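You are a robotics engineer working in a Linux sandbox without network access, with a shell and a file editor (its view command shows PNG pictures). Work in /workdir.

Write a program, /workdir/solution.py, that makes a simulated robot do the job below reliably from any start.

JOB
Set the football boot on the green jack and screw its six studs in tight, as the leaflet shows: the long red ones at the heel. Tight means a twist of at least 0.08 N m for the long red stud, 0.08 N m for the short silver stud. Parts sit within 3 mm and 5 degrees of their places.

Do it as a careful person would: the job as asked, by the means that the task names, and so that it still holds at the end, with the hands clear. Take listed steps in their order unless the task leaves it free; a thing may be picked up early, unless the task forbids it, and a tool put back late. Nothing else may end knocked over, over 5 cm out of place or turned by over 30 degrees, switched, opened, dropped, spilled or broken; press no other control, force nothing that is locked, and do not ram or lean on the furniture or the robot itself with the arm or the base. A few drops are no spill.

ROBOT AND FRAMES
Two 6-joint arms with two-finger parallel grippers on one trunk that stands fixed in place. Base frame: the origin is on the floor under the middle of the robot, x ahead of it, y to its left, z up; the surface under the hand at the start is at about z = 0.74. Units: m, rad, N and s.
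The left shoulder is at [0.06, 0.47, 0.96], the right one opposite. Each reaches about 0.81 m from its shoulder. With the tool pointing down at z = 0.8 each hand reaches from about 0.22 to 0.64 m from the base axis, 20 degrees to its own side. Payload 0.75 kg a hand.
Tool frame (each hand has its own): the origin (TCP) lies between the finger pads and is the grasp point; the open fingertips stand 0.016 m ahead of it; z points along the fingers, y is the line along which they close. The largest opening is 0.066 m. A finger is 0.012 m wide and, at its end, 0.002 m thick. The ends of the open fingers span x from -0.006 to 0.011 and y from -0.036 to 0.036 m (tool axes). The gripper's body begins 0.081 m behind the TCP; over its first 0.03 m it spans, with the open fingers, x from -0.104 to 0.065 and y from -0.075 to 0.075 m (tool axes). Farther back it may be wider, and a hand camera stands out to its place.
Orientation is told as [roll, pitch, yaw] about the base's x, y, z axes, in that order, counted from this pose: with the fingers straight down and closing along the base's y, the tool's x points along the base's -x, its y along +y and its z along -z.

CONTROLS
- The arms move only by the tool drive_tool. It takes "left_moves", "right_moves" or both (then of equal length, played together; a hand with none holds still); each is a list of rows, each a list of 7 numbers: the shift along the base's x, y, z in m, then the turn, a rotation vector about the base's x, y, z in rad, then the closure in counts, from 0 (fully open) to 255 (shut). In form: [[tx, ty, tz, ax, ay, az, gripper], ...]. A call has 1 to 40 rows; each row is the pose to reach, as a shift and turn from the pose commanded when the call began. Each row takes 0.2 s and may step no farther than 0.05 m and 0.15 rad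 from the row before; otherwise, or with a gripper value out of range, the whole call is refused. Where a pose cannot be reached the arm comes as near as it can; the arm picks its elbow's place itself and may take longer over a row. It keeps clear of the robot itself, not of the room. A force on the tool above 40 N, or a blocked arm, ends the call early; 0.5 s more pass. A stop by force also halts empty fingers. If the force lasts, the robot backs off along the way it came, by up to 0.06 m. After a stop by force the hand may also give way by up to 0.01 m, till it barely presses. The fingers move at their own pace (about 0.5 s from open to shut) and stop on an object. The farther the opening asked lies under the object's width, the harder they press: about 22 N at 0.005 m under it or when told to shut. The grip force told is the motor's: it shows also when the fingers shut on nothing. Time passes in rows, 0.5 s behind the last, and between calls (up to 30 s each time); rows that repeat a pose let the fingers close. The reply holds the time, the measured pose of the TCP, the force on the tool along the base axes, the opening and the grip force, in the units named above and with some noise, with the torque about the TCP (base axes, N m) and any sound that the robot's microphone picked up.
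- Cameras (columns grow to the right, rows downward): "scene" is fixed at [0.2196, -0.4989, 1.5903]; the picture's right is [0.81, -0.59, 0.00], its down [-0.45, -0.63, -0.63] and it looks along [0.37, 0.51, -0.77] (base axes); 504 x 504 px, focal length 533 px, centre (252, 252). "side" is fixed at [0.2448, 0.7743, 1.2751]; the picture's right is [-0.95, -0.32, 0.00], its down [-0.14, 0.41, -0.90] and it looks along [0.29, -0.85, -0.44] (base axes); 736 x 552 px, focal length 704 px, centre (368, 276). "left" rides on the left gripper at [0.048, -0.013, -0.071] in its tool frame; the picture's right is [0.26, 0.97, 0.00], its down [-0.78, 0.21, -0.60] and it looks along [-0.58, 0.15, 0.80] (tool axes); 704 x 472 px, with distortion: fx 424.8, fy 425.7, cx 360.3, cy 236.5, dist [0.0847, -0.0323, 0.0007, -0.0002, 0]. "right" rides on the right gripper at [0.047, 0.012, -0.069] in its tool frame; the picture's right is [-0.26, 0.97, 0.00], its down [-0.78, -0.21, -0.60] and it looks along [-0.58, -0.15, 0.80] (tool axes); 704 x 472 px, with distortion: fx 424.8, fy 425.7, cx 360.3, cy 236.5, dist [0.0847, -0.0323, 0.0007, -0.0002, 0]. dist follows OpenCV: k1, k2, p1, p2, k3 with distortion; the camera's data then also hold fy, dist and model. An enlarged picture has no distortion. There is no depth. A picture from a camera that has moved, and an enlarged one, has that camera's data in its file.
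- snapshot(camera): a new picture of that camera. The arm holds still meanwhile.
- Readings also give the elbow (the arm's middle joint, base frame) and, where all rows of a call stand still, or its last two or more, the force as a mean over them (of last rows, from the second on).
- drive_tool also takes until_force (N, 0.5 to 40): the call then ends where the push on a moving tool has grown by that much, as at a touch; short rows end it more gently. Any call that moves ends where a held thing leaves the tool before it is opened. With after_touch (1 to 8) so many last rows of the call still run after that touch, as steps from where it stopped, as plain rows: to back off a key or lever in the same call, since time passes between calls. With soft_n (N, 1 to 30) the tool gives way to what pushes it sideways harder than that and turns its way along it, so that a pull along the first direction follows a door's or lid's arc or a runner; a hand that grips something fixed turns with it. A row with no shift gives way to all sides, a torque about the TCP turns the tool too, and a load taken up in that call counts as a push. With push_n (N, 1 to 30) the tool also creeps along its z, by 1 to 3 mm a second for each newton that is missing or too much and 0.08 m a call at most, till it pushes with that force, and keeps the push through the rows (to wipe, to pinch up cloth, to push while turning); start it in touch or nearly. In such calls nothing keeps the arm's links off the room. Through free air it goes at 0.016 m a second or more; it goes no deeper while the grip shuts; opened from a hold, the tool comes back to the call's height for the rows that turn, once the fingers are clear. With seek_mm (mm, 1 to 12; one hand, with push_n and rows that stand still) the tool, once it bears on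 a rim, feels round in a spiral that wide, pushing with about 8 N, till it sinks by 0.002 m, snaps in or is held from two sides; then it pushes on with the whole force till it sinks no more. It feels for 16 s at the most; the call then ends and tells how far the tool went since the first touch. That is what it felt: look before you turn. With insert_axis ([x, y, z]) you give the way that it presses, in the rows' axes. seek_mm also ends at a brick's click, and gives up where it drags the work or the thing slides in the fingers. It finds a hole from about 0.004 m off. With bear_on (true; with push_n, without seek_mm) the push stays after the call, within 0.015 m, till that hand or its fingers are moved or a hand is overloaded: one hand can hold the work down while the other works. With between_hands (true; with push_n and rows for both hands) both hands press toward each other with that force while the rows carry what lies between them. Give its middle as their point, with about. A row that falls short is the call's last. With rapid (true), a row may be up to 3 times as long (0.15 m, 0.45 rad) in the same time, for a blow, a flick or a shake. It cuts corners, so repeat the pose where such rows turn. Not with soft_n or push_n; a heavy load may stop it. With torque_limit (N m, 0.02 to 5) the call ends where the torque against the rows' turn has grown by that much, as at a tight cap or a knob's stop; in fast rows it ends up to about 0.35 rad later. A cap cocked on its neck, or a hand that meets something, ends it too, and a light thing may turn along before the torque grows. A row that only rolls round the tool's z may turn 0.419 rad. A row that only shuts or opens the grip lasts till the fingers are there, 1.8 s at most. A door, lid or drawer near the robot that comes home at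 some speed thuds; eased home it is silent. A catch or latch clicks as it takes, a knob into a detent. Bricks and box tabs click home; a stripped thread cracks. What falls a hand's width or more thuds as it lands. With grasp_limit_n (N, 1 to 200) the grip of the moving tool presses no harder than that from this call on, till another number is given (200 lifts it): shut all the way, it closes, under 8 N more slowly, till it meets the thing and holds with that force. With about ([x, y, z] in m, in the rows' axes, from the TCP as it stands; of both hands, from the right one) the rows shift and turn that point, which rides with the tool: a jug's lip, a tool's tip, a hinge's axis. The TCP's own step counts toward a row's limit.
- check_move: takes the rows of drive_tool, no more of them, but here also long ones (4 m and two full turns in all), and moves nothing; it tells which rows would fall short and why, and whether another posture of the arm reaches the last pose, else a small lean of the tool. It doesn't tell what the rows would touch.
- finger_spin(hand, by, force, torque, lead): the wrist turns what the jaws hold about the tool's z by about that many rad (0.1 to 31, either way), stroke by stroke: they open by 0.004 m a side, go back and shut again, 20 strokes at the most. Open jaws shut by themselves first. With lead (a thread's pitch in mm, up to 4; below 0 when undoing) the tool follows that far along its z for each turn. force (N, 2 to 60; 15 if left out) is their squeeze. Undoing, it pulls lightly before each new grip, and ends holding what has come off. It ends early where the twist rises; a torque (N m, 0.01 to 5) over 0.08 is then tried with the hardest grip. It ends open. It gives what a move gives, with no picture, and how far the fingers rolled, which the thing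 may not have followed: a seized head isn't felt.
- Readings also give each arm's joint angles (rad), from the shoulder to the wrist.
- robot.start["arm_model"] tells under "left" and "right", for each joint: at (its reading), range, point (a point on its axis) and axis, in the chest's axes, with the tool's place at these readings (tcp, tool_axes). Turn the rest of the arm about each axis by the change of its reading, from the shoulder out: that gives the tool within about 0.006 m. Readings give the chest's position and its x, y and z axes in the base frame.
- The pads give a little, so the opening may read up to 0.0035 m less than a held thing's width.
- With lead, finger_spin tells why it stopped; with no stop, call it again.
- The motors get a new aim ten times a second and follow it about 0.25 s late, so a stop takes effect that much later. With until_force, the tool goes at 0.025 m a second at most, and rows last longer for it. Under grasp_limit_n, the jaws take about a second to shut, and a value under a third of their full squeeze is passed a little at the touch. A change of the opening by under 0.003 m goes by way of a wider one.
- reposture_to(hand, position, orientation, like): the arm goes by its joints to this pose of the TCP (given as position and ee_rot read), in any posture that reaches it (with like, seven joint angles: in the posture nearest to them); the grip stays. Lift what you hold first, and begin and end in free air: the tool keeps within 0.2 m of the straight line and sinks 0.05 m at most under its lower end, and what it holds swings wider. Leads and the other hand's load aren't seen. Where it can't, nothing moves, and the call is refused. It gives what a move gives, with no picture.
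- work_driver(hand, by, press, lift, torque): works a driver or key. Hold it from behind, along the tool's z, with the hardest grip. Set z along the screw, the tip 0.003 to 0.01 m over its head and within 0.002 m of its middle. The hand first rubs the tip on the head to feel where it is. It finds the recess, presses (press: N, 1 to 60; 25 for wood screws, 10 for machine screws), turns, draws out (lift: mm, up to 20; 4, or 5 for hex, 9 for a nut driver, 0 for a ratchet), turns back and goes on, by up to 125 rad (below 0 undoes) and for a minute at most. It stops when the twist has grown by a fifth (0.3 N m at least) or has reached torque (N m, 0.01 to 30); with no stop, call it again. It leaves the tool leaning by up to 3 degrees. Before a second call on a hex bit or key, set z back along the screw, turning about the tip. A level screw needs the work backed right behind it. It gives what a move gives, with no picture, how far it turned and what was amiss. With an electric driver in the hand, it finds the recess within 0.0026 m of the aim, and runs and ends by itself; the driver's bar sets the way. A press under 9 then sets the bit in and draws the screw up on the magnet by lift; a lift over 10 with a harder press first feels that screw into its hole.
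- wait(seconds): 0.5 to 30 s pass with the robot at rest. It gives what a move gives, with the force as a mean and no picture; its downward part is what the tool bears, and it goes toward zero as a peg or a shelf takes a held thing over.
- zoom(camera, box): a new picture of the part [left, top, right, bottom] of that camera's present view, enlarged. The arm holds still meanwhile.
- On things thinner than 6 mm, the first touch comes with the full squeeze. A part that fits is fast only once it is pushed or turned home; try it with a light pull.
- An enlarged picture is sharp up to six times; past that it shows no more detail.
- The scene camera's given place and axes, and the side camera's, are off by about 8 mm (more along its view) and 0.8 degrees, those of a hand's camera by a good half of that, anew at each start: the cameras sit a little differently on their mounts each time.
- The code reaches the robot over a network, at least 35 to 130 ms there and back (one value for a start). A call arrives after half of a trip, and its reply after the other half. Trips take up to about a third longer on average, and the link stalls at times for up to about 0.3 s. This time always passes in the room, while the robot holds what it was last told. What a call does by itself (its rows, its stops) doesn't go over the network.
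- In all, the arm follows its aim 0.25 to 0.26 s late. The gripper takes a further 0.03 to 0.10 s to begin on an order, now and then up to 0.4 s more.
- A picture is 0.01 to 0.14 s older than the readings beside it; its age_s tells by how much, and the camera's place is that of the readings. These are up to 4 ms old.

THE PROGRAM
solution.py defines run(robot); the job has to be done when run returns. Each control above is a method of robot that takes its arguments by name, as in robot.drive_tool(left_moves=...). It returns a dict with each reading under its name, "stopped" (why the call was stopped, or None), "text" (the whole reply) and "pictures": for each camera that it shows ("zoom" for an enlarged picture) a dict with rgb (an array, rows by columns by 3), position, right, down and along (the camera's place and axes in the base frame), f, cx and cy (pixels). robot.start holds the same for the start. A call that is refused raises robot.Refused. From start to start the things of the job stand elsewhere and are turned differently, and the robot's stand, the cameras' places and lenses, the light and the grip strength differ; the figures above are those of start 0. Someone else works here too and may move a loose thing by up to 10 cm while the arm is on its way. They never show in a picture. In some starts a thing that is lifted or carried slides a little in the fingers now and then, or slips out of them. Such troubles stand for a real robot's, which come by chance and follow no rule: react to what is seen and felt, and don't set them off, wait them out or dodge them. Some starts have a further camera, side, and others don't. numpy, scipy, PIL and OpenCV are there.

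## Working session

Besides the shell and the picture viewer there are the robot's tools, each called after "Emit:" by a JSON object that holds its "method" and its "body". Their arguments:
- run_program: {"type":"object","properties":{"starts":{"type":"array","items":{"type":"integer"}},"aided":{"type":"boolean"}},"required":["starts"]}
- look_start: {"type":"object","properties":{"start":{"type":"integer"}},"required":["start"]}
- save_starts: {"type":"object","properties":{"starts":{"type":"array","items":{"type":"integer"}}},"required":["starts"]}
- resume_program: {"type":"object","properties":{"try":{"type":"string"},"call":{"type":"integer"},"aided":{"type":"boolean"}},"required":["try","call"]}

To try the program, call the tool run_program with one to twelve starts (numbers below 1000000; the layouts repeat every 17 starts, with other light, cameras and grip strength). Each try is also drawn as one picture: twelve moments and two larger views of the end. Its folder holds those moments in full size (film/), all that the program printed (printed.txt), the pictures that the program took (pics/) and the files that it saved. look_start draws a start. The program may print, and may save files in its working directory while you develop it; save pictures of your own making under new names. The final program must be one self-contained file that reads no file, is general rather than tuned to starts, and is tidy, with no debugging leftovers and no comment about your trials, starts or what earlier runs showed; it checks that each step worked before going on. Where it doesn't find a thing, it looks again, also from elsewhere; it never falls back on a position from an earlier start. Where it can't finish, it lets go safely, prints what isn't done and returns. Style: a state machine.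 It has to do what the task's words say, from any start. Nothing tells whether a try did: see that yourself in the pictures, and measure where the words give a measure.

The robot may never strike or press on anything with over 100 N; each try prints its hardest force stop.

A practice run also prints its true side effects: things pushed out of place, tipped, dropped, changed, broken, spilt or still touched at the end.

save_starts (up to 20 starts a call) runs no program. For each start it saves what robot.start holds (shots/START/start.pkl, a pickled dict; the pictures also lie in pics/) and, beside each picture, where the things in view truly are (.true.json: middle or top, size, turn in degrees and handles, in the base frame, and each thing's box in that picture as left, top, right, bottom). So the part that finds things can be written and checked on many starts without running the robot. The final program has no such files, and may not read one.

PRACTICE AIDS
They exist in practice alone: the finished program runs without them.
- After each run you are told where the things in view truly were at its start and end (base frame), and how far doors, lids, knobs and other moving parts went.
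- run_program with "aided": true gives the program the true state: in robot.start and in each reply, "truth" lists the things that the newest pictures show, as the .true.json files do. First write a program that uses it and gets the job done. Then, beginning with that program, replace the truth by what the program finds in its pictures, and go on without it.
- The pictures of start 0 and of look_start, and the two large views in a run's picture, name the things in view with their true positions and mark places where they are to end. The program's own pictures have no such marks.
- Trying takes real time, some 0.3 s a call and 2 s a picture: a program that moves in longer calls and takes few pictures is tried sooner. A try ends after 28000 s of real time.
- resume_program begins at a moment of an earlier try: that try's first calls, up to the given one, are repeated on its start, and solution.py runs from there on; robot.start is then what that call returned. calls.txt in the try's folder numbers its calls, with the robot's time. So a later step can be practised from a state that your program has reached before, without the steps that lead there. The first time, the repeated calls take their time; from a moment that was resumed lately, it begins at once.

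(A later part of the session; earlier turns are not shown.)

```bash
cd /workdir && cat src/a_head.py src/b_arm.py
```

```text
"""Sets the football boot on the jack and screws its six studs in.

The jack stands beyond the reach of an upright tool, so the hands lean and turn each stud
about its own axis in strokes of a sixth of a turn. Every picture of a known part also
calibrates the arm that took it. Poses are 4 x 4 matrices; units are m, rad and N.
"""
import cv2
import numpy as np
from scipy import ndimage
from scipy.spatial.transform import Rotation

MM = 0.001
DEG = np.pi / 180
X, Y, Z = np.eye(3)
TABLE = 0.74

# Boot frame: y towards the toe, z out of the sole, z = 0 at the sockets' mouths.
SOCKETS = MM * np.array([[-20.5, -86.9, 0], [20.5, -86.9, 0], [-26.0, 26.87, 0],
                         [24.0, 26.87, 0], [-22.14, 76.33, 0], [25.86, 76.33, 0]])
HEEL, FOREFOOT = (0, 1), (2, 3, 4, 5)
SOCKET_RING = 4.25 * MM
SOLE_ON_BOARD = TABLE + 130 * MM
SOLE_AREA = 0.0148

# Jack frame: on the table under the plate's middle, y towards the fork.
PLATE = MM * np.array([44.7, 114.7, 15.55])
PLATE_ROUNDING = 4.55 * MM
BOLTS = np.array([[sx * 32 * MM, sy * 100 * MM, PLATE[2]] for sx in (1, -1) for sy in (1, -1)])
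WASHER = 8.08 * MM
PIN_TOP = MM * np.array([0, -82.2, 68.2])
PIN_RADIUS = 4.37 * MM
FORK = MM * np.array([[x, 76, 118] for x in (-32, -20, 20, 32)])

# Block frame: the middle of its top, x along it. Stud frame: under the hexagon, x to a flat.
BLOCK_TOP = TABLE + 20 * MM
SEATS = MM * np.array([[x, y, 0] for x in (-50, 0, 50) for y in (-25, 25)])
FLATS = 16 * MM
HEX_HEIGHT = 7 * MM
STUD_HEIGHT = {'silver': 12.7 * MM, 'red': 17.7 * MM}
SHANK_LENGTH = 5 * MM
SHANK_RADIUS = 2.5 * MM

# Hand: the corners of a fingertip's inner face, the finger's edges, and the cameras' mounts.
OPEN = 0.066
TIP_NEAR, TIP_FAR = MM * np.array([8.3, 0, 16.9]), MM * np.array([-1.6, 0, 16.9])
TIP = (TIP_NEAR + TIP_FAR) / 2
TIP_THICKNESS = 2.15 * MM
OUTER_EDGE, INNER_EDGE = np.array([0.207, 0.417, -1]), np.array([-0.345, 0.092, -1])
MOUNTS = {'left': [0.04823, -0.01276, -0.07021, -0.54403, -0.41814, 1.26401],
          'right': [0.04786, 0.01282, -0.07003, -0.44838, -0.5819, 1.75895]}
HAND_LENGTH = 0.2
EASY_REACH, FULL_REACH = 0.578, 0.597


class Setback(Exception):
    """A step did not work."""


# ---------------------------------------------------------------- geometry

def unit(v):
    return v / np.maximum(np.linalg.norm(v, axis=-1, keepdims=True), 1e-12)


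def pose(place=(0, 0, 0), axes=None):
    result = np.eye(4)
    result[:3, 3] = place
    if axes is not None:
        result[:3, :3] = axes
    return result


def turn(vector):
    return cv2.Rodrigues(np.asarray(vector, float))[0]


def from_vector(v):
    return pose(v[:3], turn(v[3:]))


def to_vector(frame):
    return np.r_[frame[:3, 3], Rotation.from_matrix(frame[:3, :3]).as_rotvec()]


def inverse(frame):
    return pose(-frame[:3, 3] @ frame[:3, :3], frame[:3, :3].T)


def carry(frame, points):
    return np.asarray(points) @ frame[:3, :3].T + frame[:3, 3]


def heading_of(v):
    return np.arctan2(v[1], v[0])


def wrapped(angle, period=2 * np.pi):
    return (angle + period / 2) % period - period / 2


def tilt_of(frame):
    return np.arccos(np.clip(frame[2, 2], -1, 1))


def leaning(heading, lean):
    """Axes of a tool whose fingers point down and, by the lean, towards the heading."""
    return turn(heading * Z) @ turn(-lean * Y) @ np.diag([-1.0, 1.0, -1.0])


def tool_at(place, axes, point=TIP):
    """Pose of the tool that has one of its points at the given place."""
    return pose(place - axes @ point, axes)


def eased(count):
    return (1 - np.cos(np.pi * np.arange(1, count + 1) / count)) / 2


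# ---------------------------------------------------------------- arms

class Link:
    """The robot and its latest readings."""

    def __init__(self, robot):
        self.robot = robot
        self.reading = robot.start

    def call(self, control, **arguments):
        try:
            reply = getattr(self.robot, control)(**arguments)
        except self.robot.Refused as refusal:
            raise Setback(f'{control} was refused: {refusal}')
        if 'left_position' in reply:
            self.reading = reply
        return reply


class Arm:
    """Kinematics, calibration and friction-compensated motion of one arm."""

    JOINTS = [0, 1, 3, 4, 5, 6]
    # Spread of the calibration: joint offsets, the base's pose and the camera's mount.
    SPREAD = np.r_[0.02, 0.01, 0.01, 0.04, 0.04, 0.04, [0.006] * 3, 0.003, 0.003, 0.001,
                   0.003, 0.003, 0.007, [0.006] * 3]
    STIFFNESS = np.array([80.0, 80.0, 80.0, 10.0, 10.0, 10.0])
    DEAD_BAND = np.array([2.8, 3.0, 7.5, 3.5, 4.5, 4.5]) / 1000
    DEAD_BAND_PER_LOAD = np.array([0, 1.0, 0, 0, 0, 0]) / 1000
    SAG_PER_LOAD = np.array([0, 1.75, 1.7, 0, 0, 0]) / 1000

    def __init__(self, link, side):
        self.link, self.side = link, side
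        model = link.reading['arm_model'][side]
        chest = pose(link.reading['chest position'], np.array(link.reading['chest axes']).T)
        self.zero = np.array(model['at'])[self.JOINTS]
        self.limits = np.array(model['range'])[self.JOINTS]
        self.points = carry(chest, model['point'])[self.JOINTS]
        self.axes = unit(np.array(model['axis'])[self.JOINTS] @ chest[:3, :3].T)
        tool_axes = Rotation.from_matrix(np.array(model['tool_axes']).T).as_matrix()
        self.rest = chest @ pose(model['tcp'], tool_axes)
        self.shoulder = self.points[1]
        self.outward = np.sign(self.shoulder[1])
        self.calibration = np.zeros(18)
        self.commanded = self.read_pose()
        self.opening = OPEN
        self.load = 0.0
        self.trim = np.zeros(6)

    def read(self, name):
        return np.array(self.link.reading[f'{self.side}_{name}'])

    def read_pose(self):
        axes = Rotation.from_euler('xyz', self.read('ee_rot')).as_matrix() @ leaning(0, 0)
        return pose(self.read('position'), axes)

    def chain(self, joints):
        """The tool's pose, and a point and the axis of each joint, as the motors have it."""
        frame, points, axes = np.eye(4), [], []
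        for point, axis, angle in zip(self.points, self.axes, joints - self.zero):
            points.append(carry(frame, point))
            axes.append(frame[:3, :3] @ axis)
            rotation = turn(axis * angle)
            frame = frame @ pose(point - rotation @ point, rotation)
        return frame @ self.rest, np.array(points), np.array(axes)

    def unchain(self, goal, joints):
        """The joint angles at which the chain ends at the goal; None out of reach."""
        joints = np.array(joints, float)
        for _ in range(40):
            frame, points, axes = self.chain(joints)
            miss = np.r_[goal[:3, 3] - frame[:3, 3], to_vector(goal @ inverse(frame))[3:]]
            if np.abs(miss).max() < 2e-6:
                return joints
            slope = np.vstack([np.cross(axes, frame[:3, 3] - points).T, axes.T])
            step = np.linalg.solve(slope.T @ slope + 1e-7 * np.eye(6), slope.T @ miss)
            joints += step * min(1.0, 0.4 / np.abs(step).max())
        return None

    def joints(self, read_pose=None):
        """The motors' angles, refined by the finer reading of the tool's pose."""
        coarse = self.read('joint angles')[self.JOINTS]
        fine = self.unchain(self.read_pose() if read_pose is None else read_pose, coarse)
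        return coarse if fine is None else fine

    def base(self):
        return pose(self.shoulder) @ from_vector(self.calibration[6:12]) @ pose(-self.shoulder)

    def mount(self):
        return from_vector(MOUNTS[self.side]) @ from_vector(self.calibration[12:])

    def tool(self, joints=None):
        """Where the tool truly is."""
        joints = self.joints() if joints is None else joints
        return self.base() @ self.chain(joints + self.calibration[:6])[0]

    def stretch(self, goal):
        """How far the wrist is from the shoulder with the tool at the goal."""
        return np.linalg.norm(carry(inverse(self.base()) @ goal, -HAND_LENGTH * Z) - self.shoulder)

    def solve(self, goal, near=None):
        """The motors' angles that truly bring the tool to the goal; None if there are none."""
        if self.stretch(goal) > FULL_REACH:
            return None
        if near is None:
            swing = heading_of(carry(goal, -HAND_LENGTH * Z) - self.shoulder)
            roll = wrapped(heading_of(goal[:3, 1]) - np.pi / 2 - swing)
            near = np.array([swing * self.axes[0, 2], 0.4, 1.3, 0, 1.3, roll * self.axes[5, 2]])
        joints = self.unchain(inverse(self.base()) @ goal, near + self.calibration[:6])
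        if joints is None:
            return None
        joints -= self.calibration[:6]
        free = np.all((joints > self.limits[:, 0] + 0.06) & (joints < self.limits[:, 1] - 0.11))
        return joints if free and joints[4] > 0.12 else None

    def bearing(self, place):
        return heading_of(place - self.shoulder)

    def aim(self, joints, sense, push=None):
        """The command that brings the joints here, each moving in the given sense."""
        frame, points, axes = self.chain(joints)
        weights = ((2, 11.8, (points[1] + points[2]) / 2), (3, 9.8, (points[2] + points[4]) / 2),
                   (4, 3.9, points[4]), (6, 9.8, carry(frame, [-0.008, 0, -0.11])))
        torque = np.zeros(6)
        for count, weight, centre in weights:
            torque[:count] -= weight * np.cross(axes[:count], centre - points[:count])[:, 2]
        force = self.load * Z + (0 if push is None else push)
        bend = np.cross(axes, carry(frame, TIP) - points) @ force / self.STIFFNESS
        band = self.DEAD_BAND + self.DEAD_BAND_PER_LOAD * np.abs(torque)
        return self.chain(joints + sense * band - self.SAG_PER_LOAD * torque + bend + self.trim)[0]

    def send(self, commands, **options):
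        """Plays commanded poses, one a row, splitting steps that are too long."""
        frames, before = [], self.commanded
        for command in commands:
            step = to_vector(inverse(before) @ command)
            parts = int(max(np.linalg.norm(step[:3]) / 0.045, np.linalg.norm(step[3:]) / 0.13)) + 1
            frames += [before @ from_vector(step * (k + 1) / parts) for k in range(parts)]
            before = command
        closure = float(np.clip(255 * (1 - self.opening / OPEN), 0, 255))
        while frames:
            batch, frames = frames[:40], frames[40:]
            rows = [[*(frame[:3, 3] - self.commanded[:3, 3]).tolist(),
                     *to_vector(frame @ inverse(self.commanded))[3:].tolist(), closure]
                    for frame in batch]
            reply = self.link.call('drive_tool', **{f'{self.side}_moves': rows}, **options)
            if reply['stopped']:
                self.commanded = self.read_pose()
                raise Setback(reply['stopped'])
            self.commanded = batch[-1]

    def follow(self, path, push=None, rest=1, **options):
        """Moves through joint angles, leading each joint by its dead band."""
        path = np.array([self.joints(), *path])
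        sense, commands = np.zeros(6), []
        for k in range(1, len(path)):
            ahead = path[min(k + 1, len(path) - 1)] - path[k - 1]
            sense = np.clip(sense + ahead / 0.0006, -1, 1)
            commands.append(self.aim(path[k], sense, push))
        self.send(commands + commands[-1:] * rest, **options)

    def trace(self, goals, **options):
        """Moves the tool through poses, one a row."""
        path = [self.joints()]
        for goal in goals:
            path.append(self.solve(goal, path[-1]))
            if path[-1] is None:
                raise Setback(f'the {self.side} hand cannot reach {goal[:3, 3].round(3)}')
        self.follow(path[1:], **options)

    def line(self, goal, speed=0.08, **options):
        """Moves the fingertips straight to the goal."""
        start = self.tool() @ pose(TIP)
        step = to_vector(inverse(start) @ goal @ pose(TIP))
        seconds = max(np.linalg.norm(step[:3]), 0.2 * np.linalg.norm(step[3:])) / speed
        shares = eased(int(seconds / 0.2) + 2)
        self.trace([start @ from_vector(step * s) @ pose(-TIP) for s in shares], **options)

    def swing(self, goal, speed=0.6):
        """Moves to the goal by the joints, never sinking under the lower of the two ends."""
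        start, end = self.joints(), self.solve(goal)
        if end is None:
            raise Setback(f'the {self.side} hand cannot reach {goal[:3, 3].round(3)}')
        travel = np.abs((end - start) * [1.5, 1.5, 1.2, 0.7, 0.7, 0.7]).max()
        heights = self.tool(start)[2, 3], goal[2, 3]
        path = []
        for share in eased(int(travel / speed / 0.2) + 3):
            joints = start + share * (end - start)
            place = self.tool(joints)[:3, 3]
            dip = max(0.0, np.interp(share, (0, 1), heights) - place[2])
            joints[1] -= dip / np.linalg.norm((place - self.shoulder)[:2])
            path.append(joints)
        self.follow(path)

    def miss(self, goal):
        return carry(goal, TIP) - carry(self.tool(), TIP)

    def settle(self, goal, across=0.5 * MM, height=0.7 * MM, tries=5):
        """Nudges the joints until the fingertips rest at the goal."""
        target = self.solve(goal, self.joints())
        if target is None:
            raise Setback(f'the {self.side} hand cannot reach {goal[:3, 3].round(3)}')
        lead, before = np.full(6, 0.85), np.zeros(6)
        for _ in range(tries):
            miss = self.miss(goal)
            if np.linalg.norm(miss[:2]) < across and abs(miss[2]) < height:
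                break
            error = target - self.joints()
            sense = np.sign(error) * (np.abs(error) > [3e-4, 5e-4, 5e-4, 2e-3, 1e-3, 2e-3])
            lead = np.where(sense * before > 0, lead + [0.3, 0.1, 0.15, 0.3, 0.3, 0.3], 0.85)
            before = sense
            self.send([self.aim(target, sense * lead)] * 3 + [self.aim(target, 0)])

    def grip(self, opening, squeeze=200):
        self.opening = opening
        self.send([self.commanded] * 2, grasp_limit_n=squeeze)
        return float(self.read('finger_gap'))

    def reposture(self, place, heading):
        """Goes to an upright pose by the robot's own means, which fixes the commanded pose."""
        self.link.call('reposture_to', hand=self.side, position=[float(v) for v in place],
                       orientation=[0.0, 0.0, float(heading)])
        self.commanded = pose(place, leaning(heading, 0))

    def snapshot(self):
        return View(self.link.call('snapshot', camera=self.side)['pictures'][self.side], self)
```

```bash
cd /workdir && cat src/c_see.py; cat solution.py; cat dev/base.py dev/off.py
```

```text
# ---------------------------------------------------------------- pictures

class Lens:
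    """Maps between points in a camera's frame and its pixels."""

    def __init__(self, picture):
        self.size = np.array(picture['rgb'].shape[1::-1])
        self.focal = np.array([picture['f'], picture.get('fy', picture['f'])])
        self.centre = np.array([picture['cx'], picture['cy']])
        self.distortion = np.array(picture.get('dist', np.zeros(5)), float)

    def bend(self, flat):
        k1, k2, p1, p2, k3 = self.distortion
        x, y = flat[..., 0], flat[..., 1]
        r = np.minimum(x * x + y * y, 1.5)
        radial = 1 + r * (k1 + r * (k2 + r * k3))
        return np.stack([x * radial + 2 * p1 * x * y + p2 * (r + 2 * x * x),
                         y * radial + 2 * p2 * x * y + p1 * (r + 2 * y * y)], -1)

    def pixels(self, points):
        flat = points[..., :2] / np.maximum(points[..., 2:], 0.005)
        return self.centre + self.focal * self.bend(np.clip(flat, -5, 5))

    def rays(self, pixels):
        bent = (np.asarray(pixels, float) - self.centre) / self.focal
        flat = bent.copy()
        for _ in range(6):
            flat += bent - self.bend(flat)
        return np.concatenate([flat, np.ones_like(flat[..., :1])], -1)

    def clear_of_fingers(self, mount, gap, margin):
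        """Mask of the pixels that the fingers do not hide."""
        hidden = np.zeros(self.size[::-1], np.uint8)
        for side in (1, -1):
            outer = TIP_NEAR + TIP_THICKNESS * Y
            corners = np.array([outer + 0.02 * OUTER_EDGE, outer, TIP_NEAR, TIP_FAR,
                                TIP_FAR + 0.02 * INNER_EDGE, TIP_NEAR + 0.02 * INNER_EDGE * [-0.6, 1, 1]])
            spots = self.pixels(carry(inverse(mount), (corners + gap / 2 * Y) * [1, side, 1]))
            for end, tip in ((0, 1), (4, 3), (5, 2)):
                spots[end] += 1200 * unit(spots[end] - spots[tip])
            cv2.fillConvexPoly(hidden, cv2.convexHull(spots.astype(np.int32)), 1)
        hidden[[0, -1]] = hidden[:, [0, -1]] = 1
        return cv2.distanceTransform(1 - hidden, cv2.DIST_L2, 3) > margin


def sample(image, pixels, order=1):
    """The image's values at pixel coordinates, which count from the picture's corner."""
    return ndimage.map_coordinates(image, [pixels[..., 1] - 0.5, pixels[..., 0] - 0.5],
                                   order=order, mode='nearest')


class View:
    """A picture, and the pose of the camera that took it."""

    def __init__(self, picture, arm=None):
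        self.lens, self.arm = Lens(picture), arm
        self.rgb = cv2.GaussianBlur(picture['rgb'].astype(np.float32), (0, 0), 0.8)
        self.red, self.green, self.blue = np.moveaxis(self.rgb, -1, 0)
        axes = np.array([picture['right'], picture['down'], picture['along']]).T
        self.told = pose(picture['position'], Rotation.from_matrix(axes).as_matrix())
        self.clear = np.ones(self.red.shape, bool)
        if arm:
            self.joints = arm.joints(self.told @ inverse(from_vector(MOUNTS[arm.side])))
            self.gap = float(arm.read('finger_gap'))
            self.clear = self.lens.clear_of_fingers(arm.mount(), self.gap, self.lens.focal[0] / 140)

    def camera(self):
        return self.arm.tool(self.joints) @ self.arm.mount() if self.arm else self.told

    def pixels(self, points):
        return self.lens.pixels(carry(inverse(self.camera()), points))

    def on_plane(self, pixels, frame):
        """Where pixels lie on the frame's xy plane, and the area that each covers there."""
        camera = inverse(frame) @ self.camera()
        rays = self.lens.rays(pixels) @ camera[:3, :3].T
        drop = np.maximum(-rays[..., 2], 0.02)
        depth = camera[2, 3] / drop
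        return camera[:3, 3] + depth[..., None] * rays, depth ** 2 / drop / self.lens.focal.prod()

    def shows(self, pixels):
        return sample(self.clear, pixels, 0)

    def cyan(self):
        return (self.blue - self.red > 0.25 * self.blue + 5) & (self.green - self.red > 25) \
            & (self.blue > 0.92 * self.green)

    def dark_green(self):
        return (self.green > 1.15 * self.red + 3) & (self.green > 1.03 * self.blue)

    def scarlet(self):
        return (self.red > 2.3 * self.green + 10) & (self.red > 2.0 * self.blue)

    def warmth(self):
        return np.log((self.red + 4) / (self.blue + 4))


def blobs(mask, least=1):
    """The connected parts of a mask, each as the pixels of its points."""
    labels, _ = ndimage.label(mask)
    parts = []
    for label, box in enumerate(ndimage.find_objects(labels), 1):
        rows, columns = np.nonzero(labels[box] == label)
        if len(rows) >= least:
            parts.append(np.c_[columns + box[1].start, rows + box[0].start] + 0.5)
    return parts


def largest_patch(view, mask, height):
    """Area, and level pose along its length, of the largest patch of a mask within the arms' range."""
    best = 0.0, None
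    for part in blobs(ndimage.binary_opening(mask, iterations=2), 60):
        points, areas = view.on_plane(part, pose(height * Z))
        middle = np.average(points, axis=0, weights=areas)
        spread, axes = np.linalg.eigh(np.cov(points[:, :2].T, aweights=areas))
        if 0.25 < middle[0] < 0.75 and abs(middle[1]) < 0.6 and spread[1] < 0.1 ** 2 and areas.sum() > best[0]:
            best = areas.sum(), pose(middle, turn((heading_of(axes[:, 1]) - np.pi / 2) * Z))
    return best


def match_pattern(model, seen, tolerance):
    """Lays a flat pattern over seen points; gives the shift and turn and the pairs of indices."""
    model, seen = model[:, 0] + 1j * model[:, 1], seen[:, 0] + 1j * seen[:, 1]
    guesses = [(1, 0)] + [(1, s - m) for m in model for s in seen]
    for a, b in zip(*np.triu_indices(len(model), 1)):
        span = model[b] - model[a]
        alike = np.abs(np.abs(seen[:, None] - seen) - abs(span)) < 2 * tolerance
        for c, d in zip(*np.nonzero(alike)):
            spin = np.exp(1j * np.angle((seen[d] - seen[c]) / span))
            guesses.append((spin, (seen[c] + seen[d] - spin * (model[a] + model[b])) / 2))
    best = -np.inf, np.eye(4), []
    for spin, shift in guesses if len(seen) else []:
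        laid = spin * model + shift
        distance = np.abs(laid[:, None] - seen)
        near = distance.min(1) < tolerance
        moved = min(np.abs(laid - model).mean() / 0.06, 1)
        score = np.sum(1 - 0.3 * distance.min(1)[near] / tolerance) - 0.6 * moved
        if score > best[0]:
            best = (score, pose([shift.real, shift.imag, 0], turn(np.angle(spin) * Z)),
                    [(k, distance[k].argmin()) for k in np.flatnonzero(near)])
    return best[1:]


class Marks:
    """Points of a part, each seen on a line in the picture: through a pixel, across a normal."""

    def __init__(self, points, pixels, normals, noise):
        self.points, self.pixels, self.weights = points, pixels, normals / noise

    @classmethod
    def spots(cls, points, pixels, noise):
        return cls(np.repeat(points, 2, 0), np.repeat(pixels, 2, 0),
                   np.tile(np.eye(2), (len(points), 1)), noise)

    def misfit(self, lens, frame):
        return ((lens.pixels(carry(frame, self.points)) - self.pixels) * self.weights).sum(1)

    def linearised(self, lens, frame, slack):
        """Misfit and its slope by the part's pose, with stray marks weighted down."""
        misfit = self.misfit(lens, frame)
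        slope = np.array([self.misfit(lens, frame @ from_vector(1e-6 * e)) - misfit for e in np.eye(6)]).T / 1e-6
        weight = 1 / np.sqrt(1 + (misfit / slack) ** 2)
        return misfit * weight, slope * weight[:, None]

    def fit(self, lens, frame, expected, spread, slack=2.0):
        """The part's pose in the camera that fits the marks and, loosely, the expected pose."""
        firmness = np.linalg.inv(spread)
        for loosened in (30, 10, 3, 1, 1, 1):
            misfit, slope = self.linearised(lens, frame, slack * loosened)
            pull = firmness @ to_vector(inverse(expected) @ frame)
            frame = frame @ from_vector(-np.linalg.solve(slope.T @ slope + firmness, slope.T @ misfit + pull))
        return frame


def edge_normals(lens, frame, outline):
    """Pixels of an outline (points, tangents, outward directions) and its outward normals there."""
    points, tangents, outwards = outline
    pixels = lens.pixels(carry(frame, points))
    along = unit(lens.pixels(carry(frame, points + 1e-4 * tangents)) - pixels)
    normals = along[:, ::-1] * [1, -1]
    outward = lens.pixels(carry(frame, points + 1e-4 * outwards)) - pixels
    return pixels, normals * np.sign((outward * normals).sum(1))[:, None]


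def edge_marks(image, clear, lens, frame, outline, reach, contrast, noise):
    """Finds where the image falls most steeply across an outline, within so many pixels."""
    pixels, normals = edge_normals(lens, frame, outline)
    steps = np.arange(-reach, reach + 0.1, 0.2)
    profiles = sample(image, pixels[:, None] + steps[:, None] * normals[:, None])
    fall = -5 * ndimage.gaussian_filter1d(profiles, 4, axis=1, order=1, mode='nearest')
    found = pixels + steps[fall.argmax(1), None] * normals
    good = (fall.max(1) > contrast) & sample(clear, found, 0)
    return Marks(outline[0][good], found[good], normals[good], noise)


def slide_onto(mask, lens, frame, outline, reach):
    """Shifts a part across the view to where its outline best rims the mask."""
    pixels, normals = edge_normals(lens, frame, outline)
    steps = np.arange(-reach, reach + 1, 3.0)
    shifts = np.stack(np.meshgrid(steps, steps), -1).reshape(-1, 1, 2)
    soft = cv2.GaussianBlur(mask.astype(np.float32), (0, 0), 3)
    score = (sample(soft, pixels + shifts - 5 * normals) - sample(soft, pixels + shifts + 5 * normals)).sum(1)
    depth = carry(frame, outline[0])[:, 2].mean()
    return pose([*(shifts[score.argmax(), 0] / lens.focal * depth), 0]) @ frame


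def finger_outline(gap):
    rows = []
    for side in ([1, 1, 1], [1, -1, 1]):
        for start, along, outward, lengths in (
                (TIP_NEAR + TIP_THICKNESS * Y, OUTER_EDGE, Y, np.linspace(2, 22, 10)),
                (TIP_NEAR, -X, Z, np.linspace(2.5, 7.5, 4)),
                (TIP_FAR, INNER_EDGE, -Y, np.linspace(2, 22, 10))):
            rows += [np.array([start + s * MM * along + gap / 2 * Y, along, outward]) * side for s in lengths]
    return np.moveaxis(rows, 1, 0)


def jack_outline(eye):
    """Where the jack's green ends, seen from the eye: at the plate's rim, the washers and the pin."""
    rows, radius = [], PLATE_ROUNDING
    for outward, count in ((X, 14), (-X, 14), (Y, 7), (-Y, 7)):
        along = np.cross(Z, outward)
        core = outward * (PLATE - radius)
        core = core + Z * (radius if (eye - core) @ outward > radius else PLATE[2] - radius)
        normal = unit(np.cross(along, eye - core))
        normal *= np.sign(normal @ outward)
        half = np.abs(along) @ PLATE - 8 * MM
        rows += [(core + radius * normal + s * along, along, normal) for s in np.linspace(-half, half, count)]
    for bolt in BOLTS:
        for angle in np.arange(12) * 30 * DEG:
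            spoke = turn(angle * Z)[:, 0]
            facing = spoke @ unit(eye - bolt)
            if facing > -0.35:
                rows.append((bolt + WASHER * spoke + MM * Z * (facing < 0), np.cross(Z, spoke), -spoke))
    across = unit(np.cross(Z, eye - PIN_TOP))
    if unit(eye - PIN_TOP)[2] < 0.93:
        rows += [(PIN_TOP + side * PIN_RADIUS * across - depth * MM * Z, Z, -side * across)
                 for side in (1, -1) for depth in (4, 7, 10, 13)]
    up = unit(np.cross(eye - PIN_TOP, across))
    crown = PIN_TOP + np.cross(Z, across) * (PIN_RADIUS - 2 * MM) + 2 * MM * (up - Z)
    rows += [(crown + s * MM * across, across, -up) for s in (-0.5, 0, 0.5)]
    return np.moveaxis(rows, 1, 0)


def ring(radius, height, count=24, phase=0.0):
    angles = phase + 2 * np.pi * np.arange(count) / count
    return np.c_[radius * np.cos(angles), radius * np.sin(angles), np.full(count, height)]


def hexagon(height):
    return ring(FLATS / np.sqrt(3), height, 6, 30 * DEG)


def hull_centre(pixels):
    moments = cv2.moments(cv2.convexHull(pixels.astype(np.float32)))
    return np.array([moments['m10'], moments['m01']]) / max(moments['m00'], 1e-9)


def socket_spots(view, sole):
    """Middles of the brass-ringed holes in the cyan sole, which lies near the given pose."""
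    cyan = ndimage.binary_opening(view.cyan())
    blueness, spots = view.blue - view.red, []
    for part in blobs(ndimage.binary_fill_holes(cyan) & ~cyan, 8):
        area = view.on_plane(part, sole)[1].sum() / (np.pi * SOCKET_RING ** 2)
        low, high = part.min(0).astype(int) - 5, part.max(0).astype(int) + 6
        if not (0.5 < area < 2.0 and view.shows(part).all() and low.min() >= 0):
            continue
        window = np.s_[low[1]:high[1], low[0]:high[0]]
        hole = np.zeros_like(cyan[window])
        hole[tuple((part.astype(int) - low).T[::-1])] = True
        inner = ndimage.binary_dilation(hole, iterations=2)
        level = np.median(blueness[window][ndimage.binary_dilation(inner) & ~inner])
        weight = np.clip((0.8 * level - blueness[window]) / (0.6 * max(level, 1)), 0, 1) * inner
        if weight.sum() > 3:
            spots.append(np.array(ndimage.center_of_mass(weight))[::-1] + low + 0.5)
    return np.reshape(spots, (-1, 2))


def stud_spots(view, plane):
    """Middles and colours of the stud-sized red and silver patches just over a plane."""
    warmth, bright = view.warmth(), view.rgb.max(2)
    warm = view.clear & (warmth > np.percentile(warmth[view.clear], 35))
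    grey = (warmth < np.percentile(warmth[warm], 25) - 0.2) & (bright > 0.5 * np.median(bright[warm]))
    spots, colours = [], []
    for colour, mask in (('red', view.scarlet()), ('silver', grey)):
        for part in blobs(ndimage.binary_fill_holes(ndimage.binary_closing(mask, iterations=2)), 20):
            hull = cv2.convexHull(part.astype(np.float32))
            spot = hull_centre(part)
            place = carry(plane, view.on_plane(spot, plane)[0])
            depth = carry(inverse(view.camera()), place)[2]
            width, length = np.sort(cv2.minAreaRect(hull)[1]) * depth / view.lens.focal[0]
            if 9 * MM < width and 13 * MM < length < 30 * MM and view.shows(part).all():
                spots.append(spot)
                colours.append(colour)
    return np.reshape(spots, (-1, 2)), colours


def coloured_part(colour):
    """Corners of the part of a stud that shows its colour; silver flats mirror what is round them."""
    top = STUD_HEIGHT[colour]
    flats = [hexagon(0)] if colour == 'red' else []
    return np.vstack([hexagon(HEX_HEIGHT), ring(5.2 * MM, top - 1.5 * MM), ring(3.5 * MM, top), *flats])


# ---------------------------------------------------------------- survey

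class Survey:
    """Finds the arms' calibrations and the parts' poses that best fit all sightings so far."""

    JITTER = np.r_[[0.15 * MM] * 3, [0.0006] * 3]

    def __init__(self, arms):
        self.arms = arms
        self.guesses = []
        self.sightings = []
        self.spread = np.concatenate([Arm.SPREAD for _ in arms])
        self.values = np.zeros(len(self.spread))
        self.covariance = np.diag(self.spread ** 2)

    def add_part(self, guess, height=0.006, tilt=0.002):
        """Takes in a part that rests near the guessed pose; gives its number."""
        self.guesses.append(guess)
        self.spread = np.r_[self.spread, 0.03, 0.03, height, tilt, tilt, 0.2]
        self.values = np.r_[self.values, np.zeros(6)]
        self.adjust(1)
        return len(self.guesses) - 1

    def columns(self, part):
        start = 18 * len(self.arms) + 6 * part
        return slice(start, start + 6)

    def where(self, part):
        return self.guesses[part] @ from_vector(self.values[self.columns(part)])

    def relative(self, arm, joints, part):
        """A part's pose in an arm's camera and its slope by all values; no part means the fingers."""
        frame, points, axes = arm.chain(joints + arm.calibration[:6])
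        base = arm.base()
        camera = base @ frame @ arm.mount()
        body = base @ frame if part is None else self.where(part)

        def turns(points, axes):
            return -np.vstack([(np.cross(axes, body[:3, 3] - points) @ body[:3, :3]).T, (axes @ body[:3, :3]).T])

        def shifts(axes):
            return -np.vstack([(axes @ body[:3, :3]).T, np.zeros((3, 3))])

        slope = np.zeros((6, len(self.values)))
        own = slope[:, 18 * self.arms.index(arm):]
        own[:, 12:18] = np.hstack([shifts(camera[:3, :3].T), turns(camera[:3, 3], camera[:3, :3].T)])
        if part is not None:
            own[:, :12] = np.hstack([turns(carry(base, points), axes @ base[:3, :3].T),
                                     shifts(np.eye(3)), turns(arm.shoulder, np.eye(3))])
            slope[:, self.columns(part)] = np.eye(6)
        return inverse(camera) @ body, slope

    def jitter(self, frame):
        """Covariance of a part's pose in a camera that comes from the camera's unsteadiness."""
        axes = frame[:3, :3].T
        lever = np.block([[axes, axes @ np.cross(np.eye(3), frame[:3, 3]).T], [np.zeros((3, 3)), axes]])
        return lever * self.JITTER ** 2 @ lever.T

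    def expect(self, view, part):
        """The pose that a part should have in a view, and its covariance."""
        frame, slope = self.relative(view.arm, view.joints, part)
        return frame, slope @ self.covariance @ slope.T + self.jitter(frame)

    def weigh(self, view, frame, marks):
        """Boils marks down to six weighted equations for the part's pose near the given one."""
        misfit, slope = marks.linearised(view.lens, frame, 2.0)
        basis, slope = np.linalg.qr(slope)
        scale = np.linalg.inv(np.linalg.cholesky(np.eye(len(slope)) + slope @ self.jitter(frame) @ slope.T))
        return scale @ basis.T @ misfit, scale @ slope

    def surprise(self, view, part, frame, marks):
        """By how many standard deviations a sighting disagrees with the earlier ones."""
        expected, spread = self.expect(view, part)
        misfit, weight = self.weigh(view, frame, marks)
        misfit = misfit + weight @ to_vector(inverse(frame) @ expected)
        return np.sqrt(misfit @ np.linalg.solve(np.eye(len(misfit)) + weight @ spread @ weight.T, misfit))

    def add_sighting(self, view, part, frame, marks):
        self.sightings.append((view.arm, view.joints, part, frame, *self.weigh(view, frame, marks)))
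        self.adjust(2)

    def adjust(self, rounds):
        for _ in range(rounds):
            firmness, pull = np.diag(self.spread ** -2.0), self.values / self.spread ** 2
            for arm, joints, part, frame, misfit, weight in self.sightings:
                expected, slope = self.relative(arm, joints, part)
                slope = weight @ slope
                firmness += slope.T @ slope
                pull += slope.T @ (misfit + weight @ to_vector(inverse(frame) @ expected))
            self.covariance = np.linalg.inv(firmness)
            self.values = self.values - self.covariance @ pull
            for number, arm in enumerate(self.arms):
                arm.calibration = self.values[18 * number:18 * number + 18]


import numpy as np, cv2, pickle
from scipy.spatial.transform import Rotation as Rot
R0=np.diag([-1.,1,-1])
class Rec:
    def __init__(s,robot):
        s.r=robot; s.log=[('start',{},s.strip(robot.start))]; s.last=robot.start; s.Refused=robot.Refused; s.start=robot.start
    def strip(s,r):
        r=dict(r); r['pictures']={c:{k:v for k,v in p.items() if k!='rgb'} for c,p in r.get('pictures',{}).items()}; return r
    def __getattr__(s,n):
        def f(**k):
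            r=getattr(s.r,n)(**k); s.log.append((n,k,s.strip(r)))
            if 'left_position' in r: s.last=r
            return r
        return f
    def save(s): pickle.dump(s.log,open('log.pkl','wb'))
def pose(r,h): return np.array(r[h+'_position']), Rot.from_euler('xyz',r[h+'_ee_rot']).as_matrix()@R0
def ori(roll=0,pitch=0,yaw=0): return Rot.from_euler('xyz',[roll,pitch,yaw],degrees=True).as_matrix()@R0
def rel(rb,h,d,w=(0,0,0),g=0,v=0.03,hold=1,**k):
    d=np.array(d,float); w=np.array(w,float)
    n=max(1,int(np.ceil(max(np.linalg.norm(d)/v,np.linalg.norm(w)/0.12))))
    rows=[[*(d*(i+1)/n),*(w*(i+1)/n),g] for i in range(n)]
    rows+= [rows[-1]]*hold
    return rb.drive_tool(**{h+'_moves':[[float(x) for x in r] for r in rows]},**k)
def go(rb,h,p,R,g=0,**k):
    p0,Rc=pose(rb.last,h)
    return rel(rb,h,np.array(p)-p0,Rot.from_matrix(R@Rc.T).as_rotvec(),g,**k)
def show(r,h,tag=''):
    print(tag,r['time'],r[h+'_position'],r[h+'_ee_rot'],'F',r[h+'_ft_force'],'M',r[h+'_moment'],r[h+'_finger_gap'],r[h+'_grasp_force'],r[h+'_joint angles'],r['stopped'])
JI=[0,1,3,4,5,6]
class Kin:
    def __init__(s,start,h):
        m=start['arm_model'][h]; c=np.array(start['chest position'])
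        s.at=np.array(m['at'])[JI]; s.pt=np.array(m['point'])[JI]+c; a=np.array(m['axis'])[JI]; s.ax=a/np.linalg.norm(a,axis=1)[:,None]
        s.rng=np.array(m['range'])[JI]; s.tcp=np.array(m['tcp'])+c
        s.R=Rot.from_matrix(np.array(m['tool_axes']).T).as_matrix()
    def fk(s,q,jac=False):
        R=np.eye(3); t=np.zeros(3); P=[];A=[]
        Rs=Rot.from_rotvec(s.ax*(np.array(q)-s.at)[:,None]).as_matrix()
        for i in range(6):
            P.append(R@s.pt[i]+t); A.append(R@s.ax[i])
            t=t+R@(s.pt[i]-Rs[i]@s.pt[i]); R=R@Rs[i]
        p=R@s.tcp+t
        if jac:
            A=np.array(A); return p,R@s.R,np.vstack([np.cross(A,p-np.array(P)).T,A.T])
        return p,R@s.R
    def ik(s,p,R,q):
        q=np.array(q,float)
        for _ in range(60):
            p0,Rc,J=s.fk(q,True); e=np.r_[p-p0,Rot.from_matrix(R@Rc.T).as_rotvec()]
            if np.abs(e).max()<1e-6: break
            d=np.linalg.solve(J.T@J+1e-6*np.eye(6),J.T@e); q+=d*min(1,0.3/np.abs(d).max())
        return q
def jq(r,h): return np.array(r[h+'_joint angles'])[JI]
def lean(az,tilt,roll=0):
    return Rot.from_euler('ZYZ',[az,-tilt,roll],degrees=True).as_matrix()@R0
def proj(p,X):
    d=np.asarray(X)-p['position']; z=d@p['along']
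    x=(d@p['right'])/z; y=(d@p['down'])/z
    if 'dist' in p:
        k1,k2,p1,p2,k3=p['dist']; r=x*x+y*y; s=1+k1*r+k2*r*r
        x,y=x*s+2*p1*x*y+p2*(r+2*x*x), y*s+p1*(r+2*y*y)+2*p2*x*y
    return np.stack([p['cx']+p['f']*x,p['cy']+p.get('fy',p['f'])*y],-1)
SOCK=np.array([[-20.5,-86.9,0],[20.5,-86.9,0],[-26.0,26.87,0],[24.0,26.87,0],[-22.14,76.33,0],[25.86,76.33,0]])/1000
HW=np.array([3,15.5,8,3.5,4.5,5])/1000
class Arm:
    def __init__(s,rb,h):
        s.rb=rb; s.h=h; s.K=Kin(rb.start,h); s.g=0; s.c=np.array([0,-8,-4,0,0,0])/1000
        p=rb.start['pictures'][h]; t,R=pose(rb.start,h)
        s.cp=R.T@(p['position']-t); s.cR=R.T@np.array([p['right'],p['down'],p['along']]).T; s.pic=p
        s.mask=cv2.dilate((cv2.GaussianBlur(p['rgb'],(0,0),2).max(2)<62).astype(np.uint8),np.ones((31,31)))>0
    def home(s,p,o):
        s.rb.reposture_to(hand=s.h,position=list(p),orientation=list(o)); s.pc=np.array(p); s.Rc=Rot.from_euler('xyz',o).as_matrix()@R0
    def q(s): return s.K.ik(*pose(s.rb.last,s.h),jq(s.rb.last,s.h))
    def send(s,qs):
        rows=[]
        for q in qs:
            p,R=s.K.fk(q); rows.append([float(x) for x in [*(p-s.pc),*Rot.from_matrix(R@s.Rc.T).as_rotvec(),s.g]])
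        r=s.rb.drive_tool(**{s.h+'_moves':rows}); s.pc,s.Rc=p,R
        s.rb.log[-1][2]['qc']=qs[-1]
        if r['stopped']: s.pc,s.Rc=pose(r,s.h); print(r['stopped'])
    def move(s,qd):
        q=s.q(); d=qd-q; n=int(np.ceil(max(np.abs(d[:3]).sum()/0.07,np.abs(d).sum()/0.13,1)))
        off=s.c+HW*np.sign(d)*(abs(d)>0.0008)
        qs=[q+d*(i+1)/n+off for i in range(n)]+[qd+off]
        for i in range(0,len(qs),40): s.send(qs[i:i+40])
        s.rb.log[-1][2]['qd']=qd; s.rb.log[-1][2]['d']=d
    def campic(s,p,R):
        C=R@s.cR; return dict(s.pic,position=p+R@s.cp,right=C[:,0],down=C[:,1],along=C[:,2])
def run(robot):
    rb=Rec(robot); rng=np.random.default_rng(1)
    try:
        t=robot.start['truth'][0]
        S=SOCK@Rot.from_euler('z',t['yaw'],degrees=True).as_matrix().T+[*t['centre'][:2],0.87]
        A={h:Arm(rb,h) for h in ('left','right')}
        for h,sg in (('left',1),('right',-1)): A[h].home([0.35,0.4*sg,1.0],[0,0,0])
        for h,sg,N in (('left',1,22),('right',-1,12)):
            a=A[h]; q0=a.q(); views=[]
            for it in range(6000):
                az=rng.uniform(-100,40) if h=='left' else rng.uniform(10,110)
                R=lean(az,rng.uniform(0,50),rng.uniform(-25,25)); p=S.mean(0)+[rng.uniform(-.2,.1),rng.uniform(-.25,.25),rng.uniform(0.06,0.15)]
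                w=p-0.2*R[:,2]-[0.06,0.47*sg,0.96]
                if not 0.33<np.linalg.norm(w)<0.585: continue
                c=a.campic(p,R)
                if ((S-c['position'])@c['along']).min()<0.08: continue
                uv=proj(c,S)
                if (uv<35).any() or (uv>[670,440]).any() or a.mask[uv[:,1].astype(int),uv[:,0].astype(int)].any(): continue
                q=a.K.ik(p,R,q0)
                if q[4]<0.3 or q[4]>2.05 or abs(q[3])>1.4: continue
                views.append(q)
                if len(views)>=N: break
            print(h,len(views))
            q=q0
            for k in range(len(views)):
                i=np.argmin([np.abs(v-q).sum() for v in views]); qn=views.pop(i)
                if a.K.fk((q+qn)/2)[0][2]<0.93: a.move((q+qn)/2-[0,0.06,0,0,0,0])
                q=qn; a.move(q); rb.snapshot(camera=h)
                if k==5:
                    for j in range(6):
                        for s_ in (1,-1):
                            a.move(q+s_*0.03*np.eye(6)[j]); a.move(q); rb.snapshot(camera=h)
            a.move(q-[0,0.1,0,0,0,0]); a.move(q0)
    finally:
        rb.save()
import numpy as np, cv2, pickle
from scipy.spatial.transform import Rotation as Rot
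R0=np.diag([-1.,1,-1])
class Rec:
    def __init__(s,robot):
        s.r=robot; s.log=[('start',{},s.strip(robot.start))]; s.last=robot.start; s.Refused=robot.Refused; s.start=robot.start
    def strip(s,r):
        r=dict(r); r['pictures']={c:{k:v for k,v in p.items() if k!='rgb'} for c,p in r.get('pictures',{}).items()}; return r
    def __getattr__(s,n):
        def f(**k):
            r=getattr(s.r,n)(**k); s.log.append((n,k,s.strip(r)))
            if 'left_position' in r: s.last=r
            return r
        return f
    def save(s): pickle.dump(s.log,open('log.pkl','wb'))
def pose(r,h): return np.array(r[h+'_position']), Rot.from_euler('xyz',r[h+'_ee_rot']).as_matrix()@R0
def ori(roll=0,pitch=0,yaw=0): return Rot.from_euler('xyz',[roll,pitch,yaw],degrees=True).as_matrix()@R0
def rel(rb,h,d,w=(0,0,0),g=0,v=0.03,hold=1,**k):
    d=np.array(d,float); w=np.array(w,float)
    n=max(1,int(np.ceil(max(np.linalg.norm(d)/v,np.linalg.norm(w)/0.12))))
    rows=[[*(d*(i+1)/n),*(w*(i+1)/n),g] for i in range(n)]
    rows+= [rows[-1]]*hold
    return rb.drive_tool(**{h+'_moves':[[float(x) for x in r] for r in rows]},**k)
def go(rb,h,p,R,g=0,**k):
    p0,Rc=pose(rb.last,h)
    return rel(rb,h,np.array(p)-p0,Rot.from_matrix(R@Rc.T).as_rotvec(),g,**k)
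def show(r,h,tag=''):
    print(tag,r['time'],r[h+'_position'],r[h+'_ee_rot'],'F',r[h+'_ft_force'],'M',r[h+'_moment'],r[h+'_finger_gap'],r[h+'_grasp_force'],r[h+'_joint angles'],r['stopped'])
import json,glob,sys,os
exec(open('/workdir/dev/base.py').read()); exec(open('/workdir/dev/kin.py').read()); exec(open('/workdir/dev/cam.py').read())
from scipy.optimize import least_squares
from scipy import ndimage as ndi
np.set_printoptions(precision=2,suppress=True,linewidth=200)
def load(f):
    p=json.load(open(f[:-4]+'.json'))
    p={k:(np.array(v) if isinstance(v,list) else v) for k,v in p.items()}
    p['rgb']=cv2.imread(f)[...,::-1].copy(); return p
SOCK=np.array([[-20.5,-86.9,0],[20.5,-86.9,0],[-26.0,26.87,0],[24.0,26.87,0],[-22.14,76.33,0],[25.86,76.33,0]])/1000
def fitpose(p,M,uv,R,c):
    f=lambda d:(proj(p,M@(Rot.from_rotvec(d[3:]).as_matrix()@R).T+c+d[:3])-uv).ravel()/0.15
    o=least_squares(lambda d:np.r_[f(d),d[:3]/0.02,d[3:]/0.015],np.zeros(6),x_scale=0.01)
    return Rot.from_rotvec(o.x[3:]).as_matrix()@R,c+o.x[:3],np.sqrt(np.mean(f(o.x)**2))*0.15
def sample(p,X):
    uv=proj(p,X).astype(np.float32)-0.5
    return cv2.remap(p['rgb'],uv[...,0],uv[...,1],cv2.INTER_LINEAR)
```

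```bash
cd /workdir && python tmp/mont.py tmp/a.png 2 1 start0/pics/000_scene.png start0/pics/000_side.png start0/pics/000_left.png start0/pics/000_right.png; ls runs/004_start0/pics | grep png | tr '\n' ' '; cat start0/pics/000_left.json; cat shots/0/pics/*scene.true.json | head -c 2500; cat tmp/mont.py
```

```text
000_left.png 000_right.png 000_scene.png 000_side.png 003_left.png 004_right.png 006_left.png 007_right.png 010_left.png 011_right.png 013_left.png 014_right.png 016_left.png 019_left.png 021_left.png 023_left.png 026_left.png 028_left.png 031_left.png 033_left.png 036_left.png 038_left.png 040_left.png 041_scene.png 042_side.png 044_right.png 047_right.png 049_right.png 052_right.png 054_right.png 056_right.png 059_right.png {"position": [0.2958, 0.063, 1.0741], "right": [-0.2503, 0.968, 0.0143], "down": [0.7824, 0.1936, 0.592], "along": [0.5703, 0.1594, -0.8058], "f": 424.8, "cx": 360.3, "cy": 236.5, "fy": 425.7, "dist": [0.0847, -0.0323, 0.0007, -0.0002, 0], "model": "radial", "age_s": 0.051}{"time_s": 0.0, "things": [{"name": "football boot", "centre": [0.568, 0.277, 0.816], "size": [0.079, 0.245, 0.108], "yaw": -147.0, "tilt": 0, "foot_top_z": [0.762, 0.87], "box": [111, 152, 221, 199]}, {"name": "long red stud", "centre": [0.53, -0.338, 0.767], "size": [0.016, 0.018, 0.022], "yaw": -119.0, "tilt": 0, "foot_top_z": [0.755, 0.778], "box": [345, 433, 358, 446]}, {"name": "long red stud", "centre": [0.622, -0.274, 0.767], "size": [0.016, 0.018, 0.022], "yaw": -119.0, "tilt": 0, "foot_top_z": [0.755, 0.778], "box": [361, 371, 372, 383]}, {"name": "short silver stud", "centre": [0.579, -0.25, 0.764], "size": [0.016, 0.018, 0.017], "yaw": -119.0, "tilt": 0, "foot_top_z": [0.755, 0.773], "box": [331, 375, 343, 387]}, {"name": "short silver stud", "centre": [0.554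, -0.294, 0.764], "size": [0.016, 0.018, 0.017], "yaw": -119.0, "tilt": 0, "foot_top_z": [0.755, 0.773], "box": [338, 403, 350, 415]}, {"name": "short silver stud", "centre": [0.598, -0.318, 0.764], "size": [0.016, 0.018, 0.017], "yaw": -119.0, "tilt": 0, "foot_top_z": [0.755, 0.773], "box": [368, 400, 380, 412]}, {"name": "short silver stud", "centre": [0.574, -0.362, 0.764], "size": [0.016, 0.018, 0.017], "yaw": -119.0, "tilt": 0, "foot_top_z": [0.755, 0.773], "box": [377, 430, 389, 443]}, {"name": "stud block", "centre": [0.576, -0.306, 0.75], "size": [0.15, 0.096, 0.02], "yaw": -119.0, "tilt": 0, "foot_top_z": [0.74, 0.76], "box": [319, 364, 402, 463]}, {"name": "carrying board", "centre": [0.568, 0.277, 0.787], "size": [0.11, 0.24, 0.094], "yaw": -147.0, "tilt": 0, "foot_top_z": [0.74, 0.834], "box": [114, 187, 232, 230]}]}import sys, cv2, numpy as np, os
out=sys.argv[1]; nc=int(sys.argv[2]); sc=float(sys.argv[3]); fs=sys.argv[4:]
ims=[cv2.imread(f) for f in fs]
ims=[cv2.resize(i,None,fx=sc,fy=sc,interpolation=cv2.INTER_AREA) if sc!=1 else i for i in ims]
H=max(i.shape[0] for i in ims); W=max(i.shape[1] for i in ims)
nr=(len(ims)+nc-1)//nc
M=np.zeros((nr*H,nc*W,3),np.uint8)
for k,(i,f) in enumerate(zip(ims,fs)):
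    y,x=(k//nc)*H,(k%nc)*W
    M[y:y+i.shape[0],x:x+i.shape[1]]=i
    parts=f.split('/')
    cv2.putText(M,(parts[1]+' ' if len(parts)>2 else '')+os.path.basename(f)[:-4],(x+4,y+14),0,0.45,(0,255,255),1)
cv2.imwrite(out,M)
```

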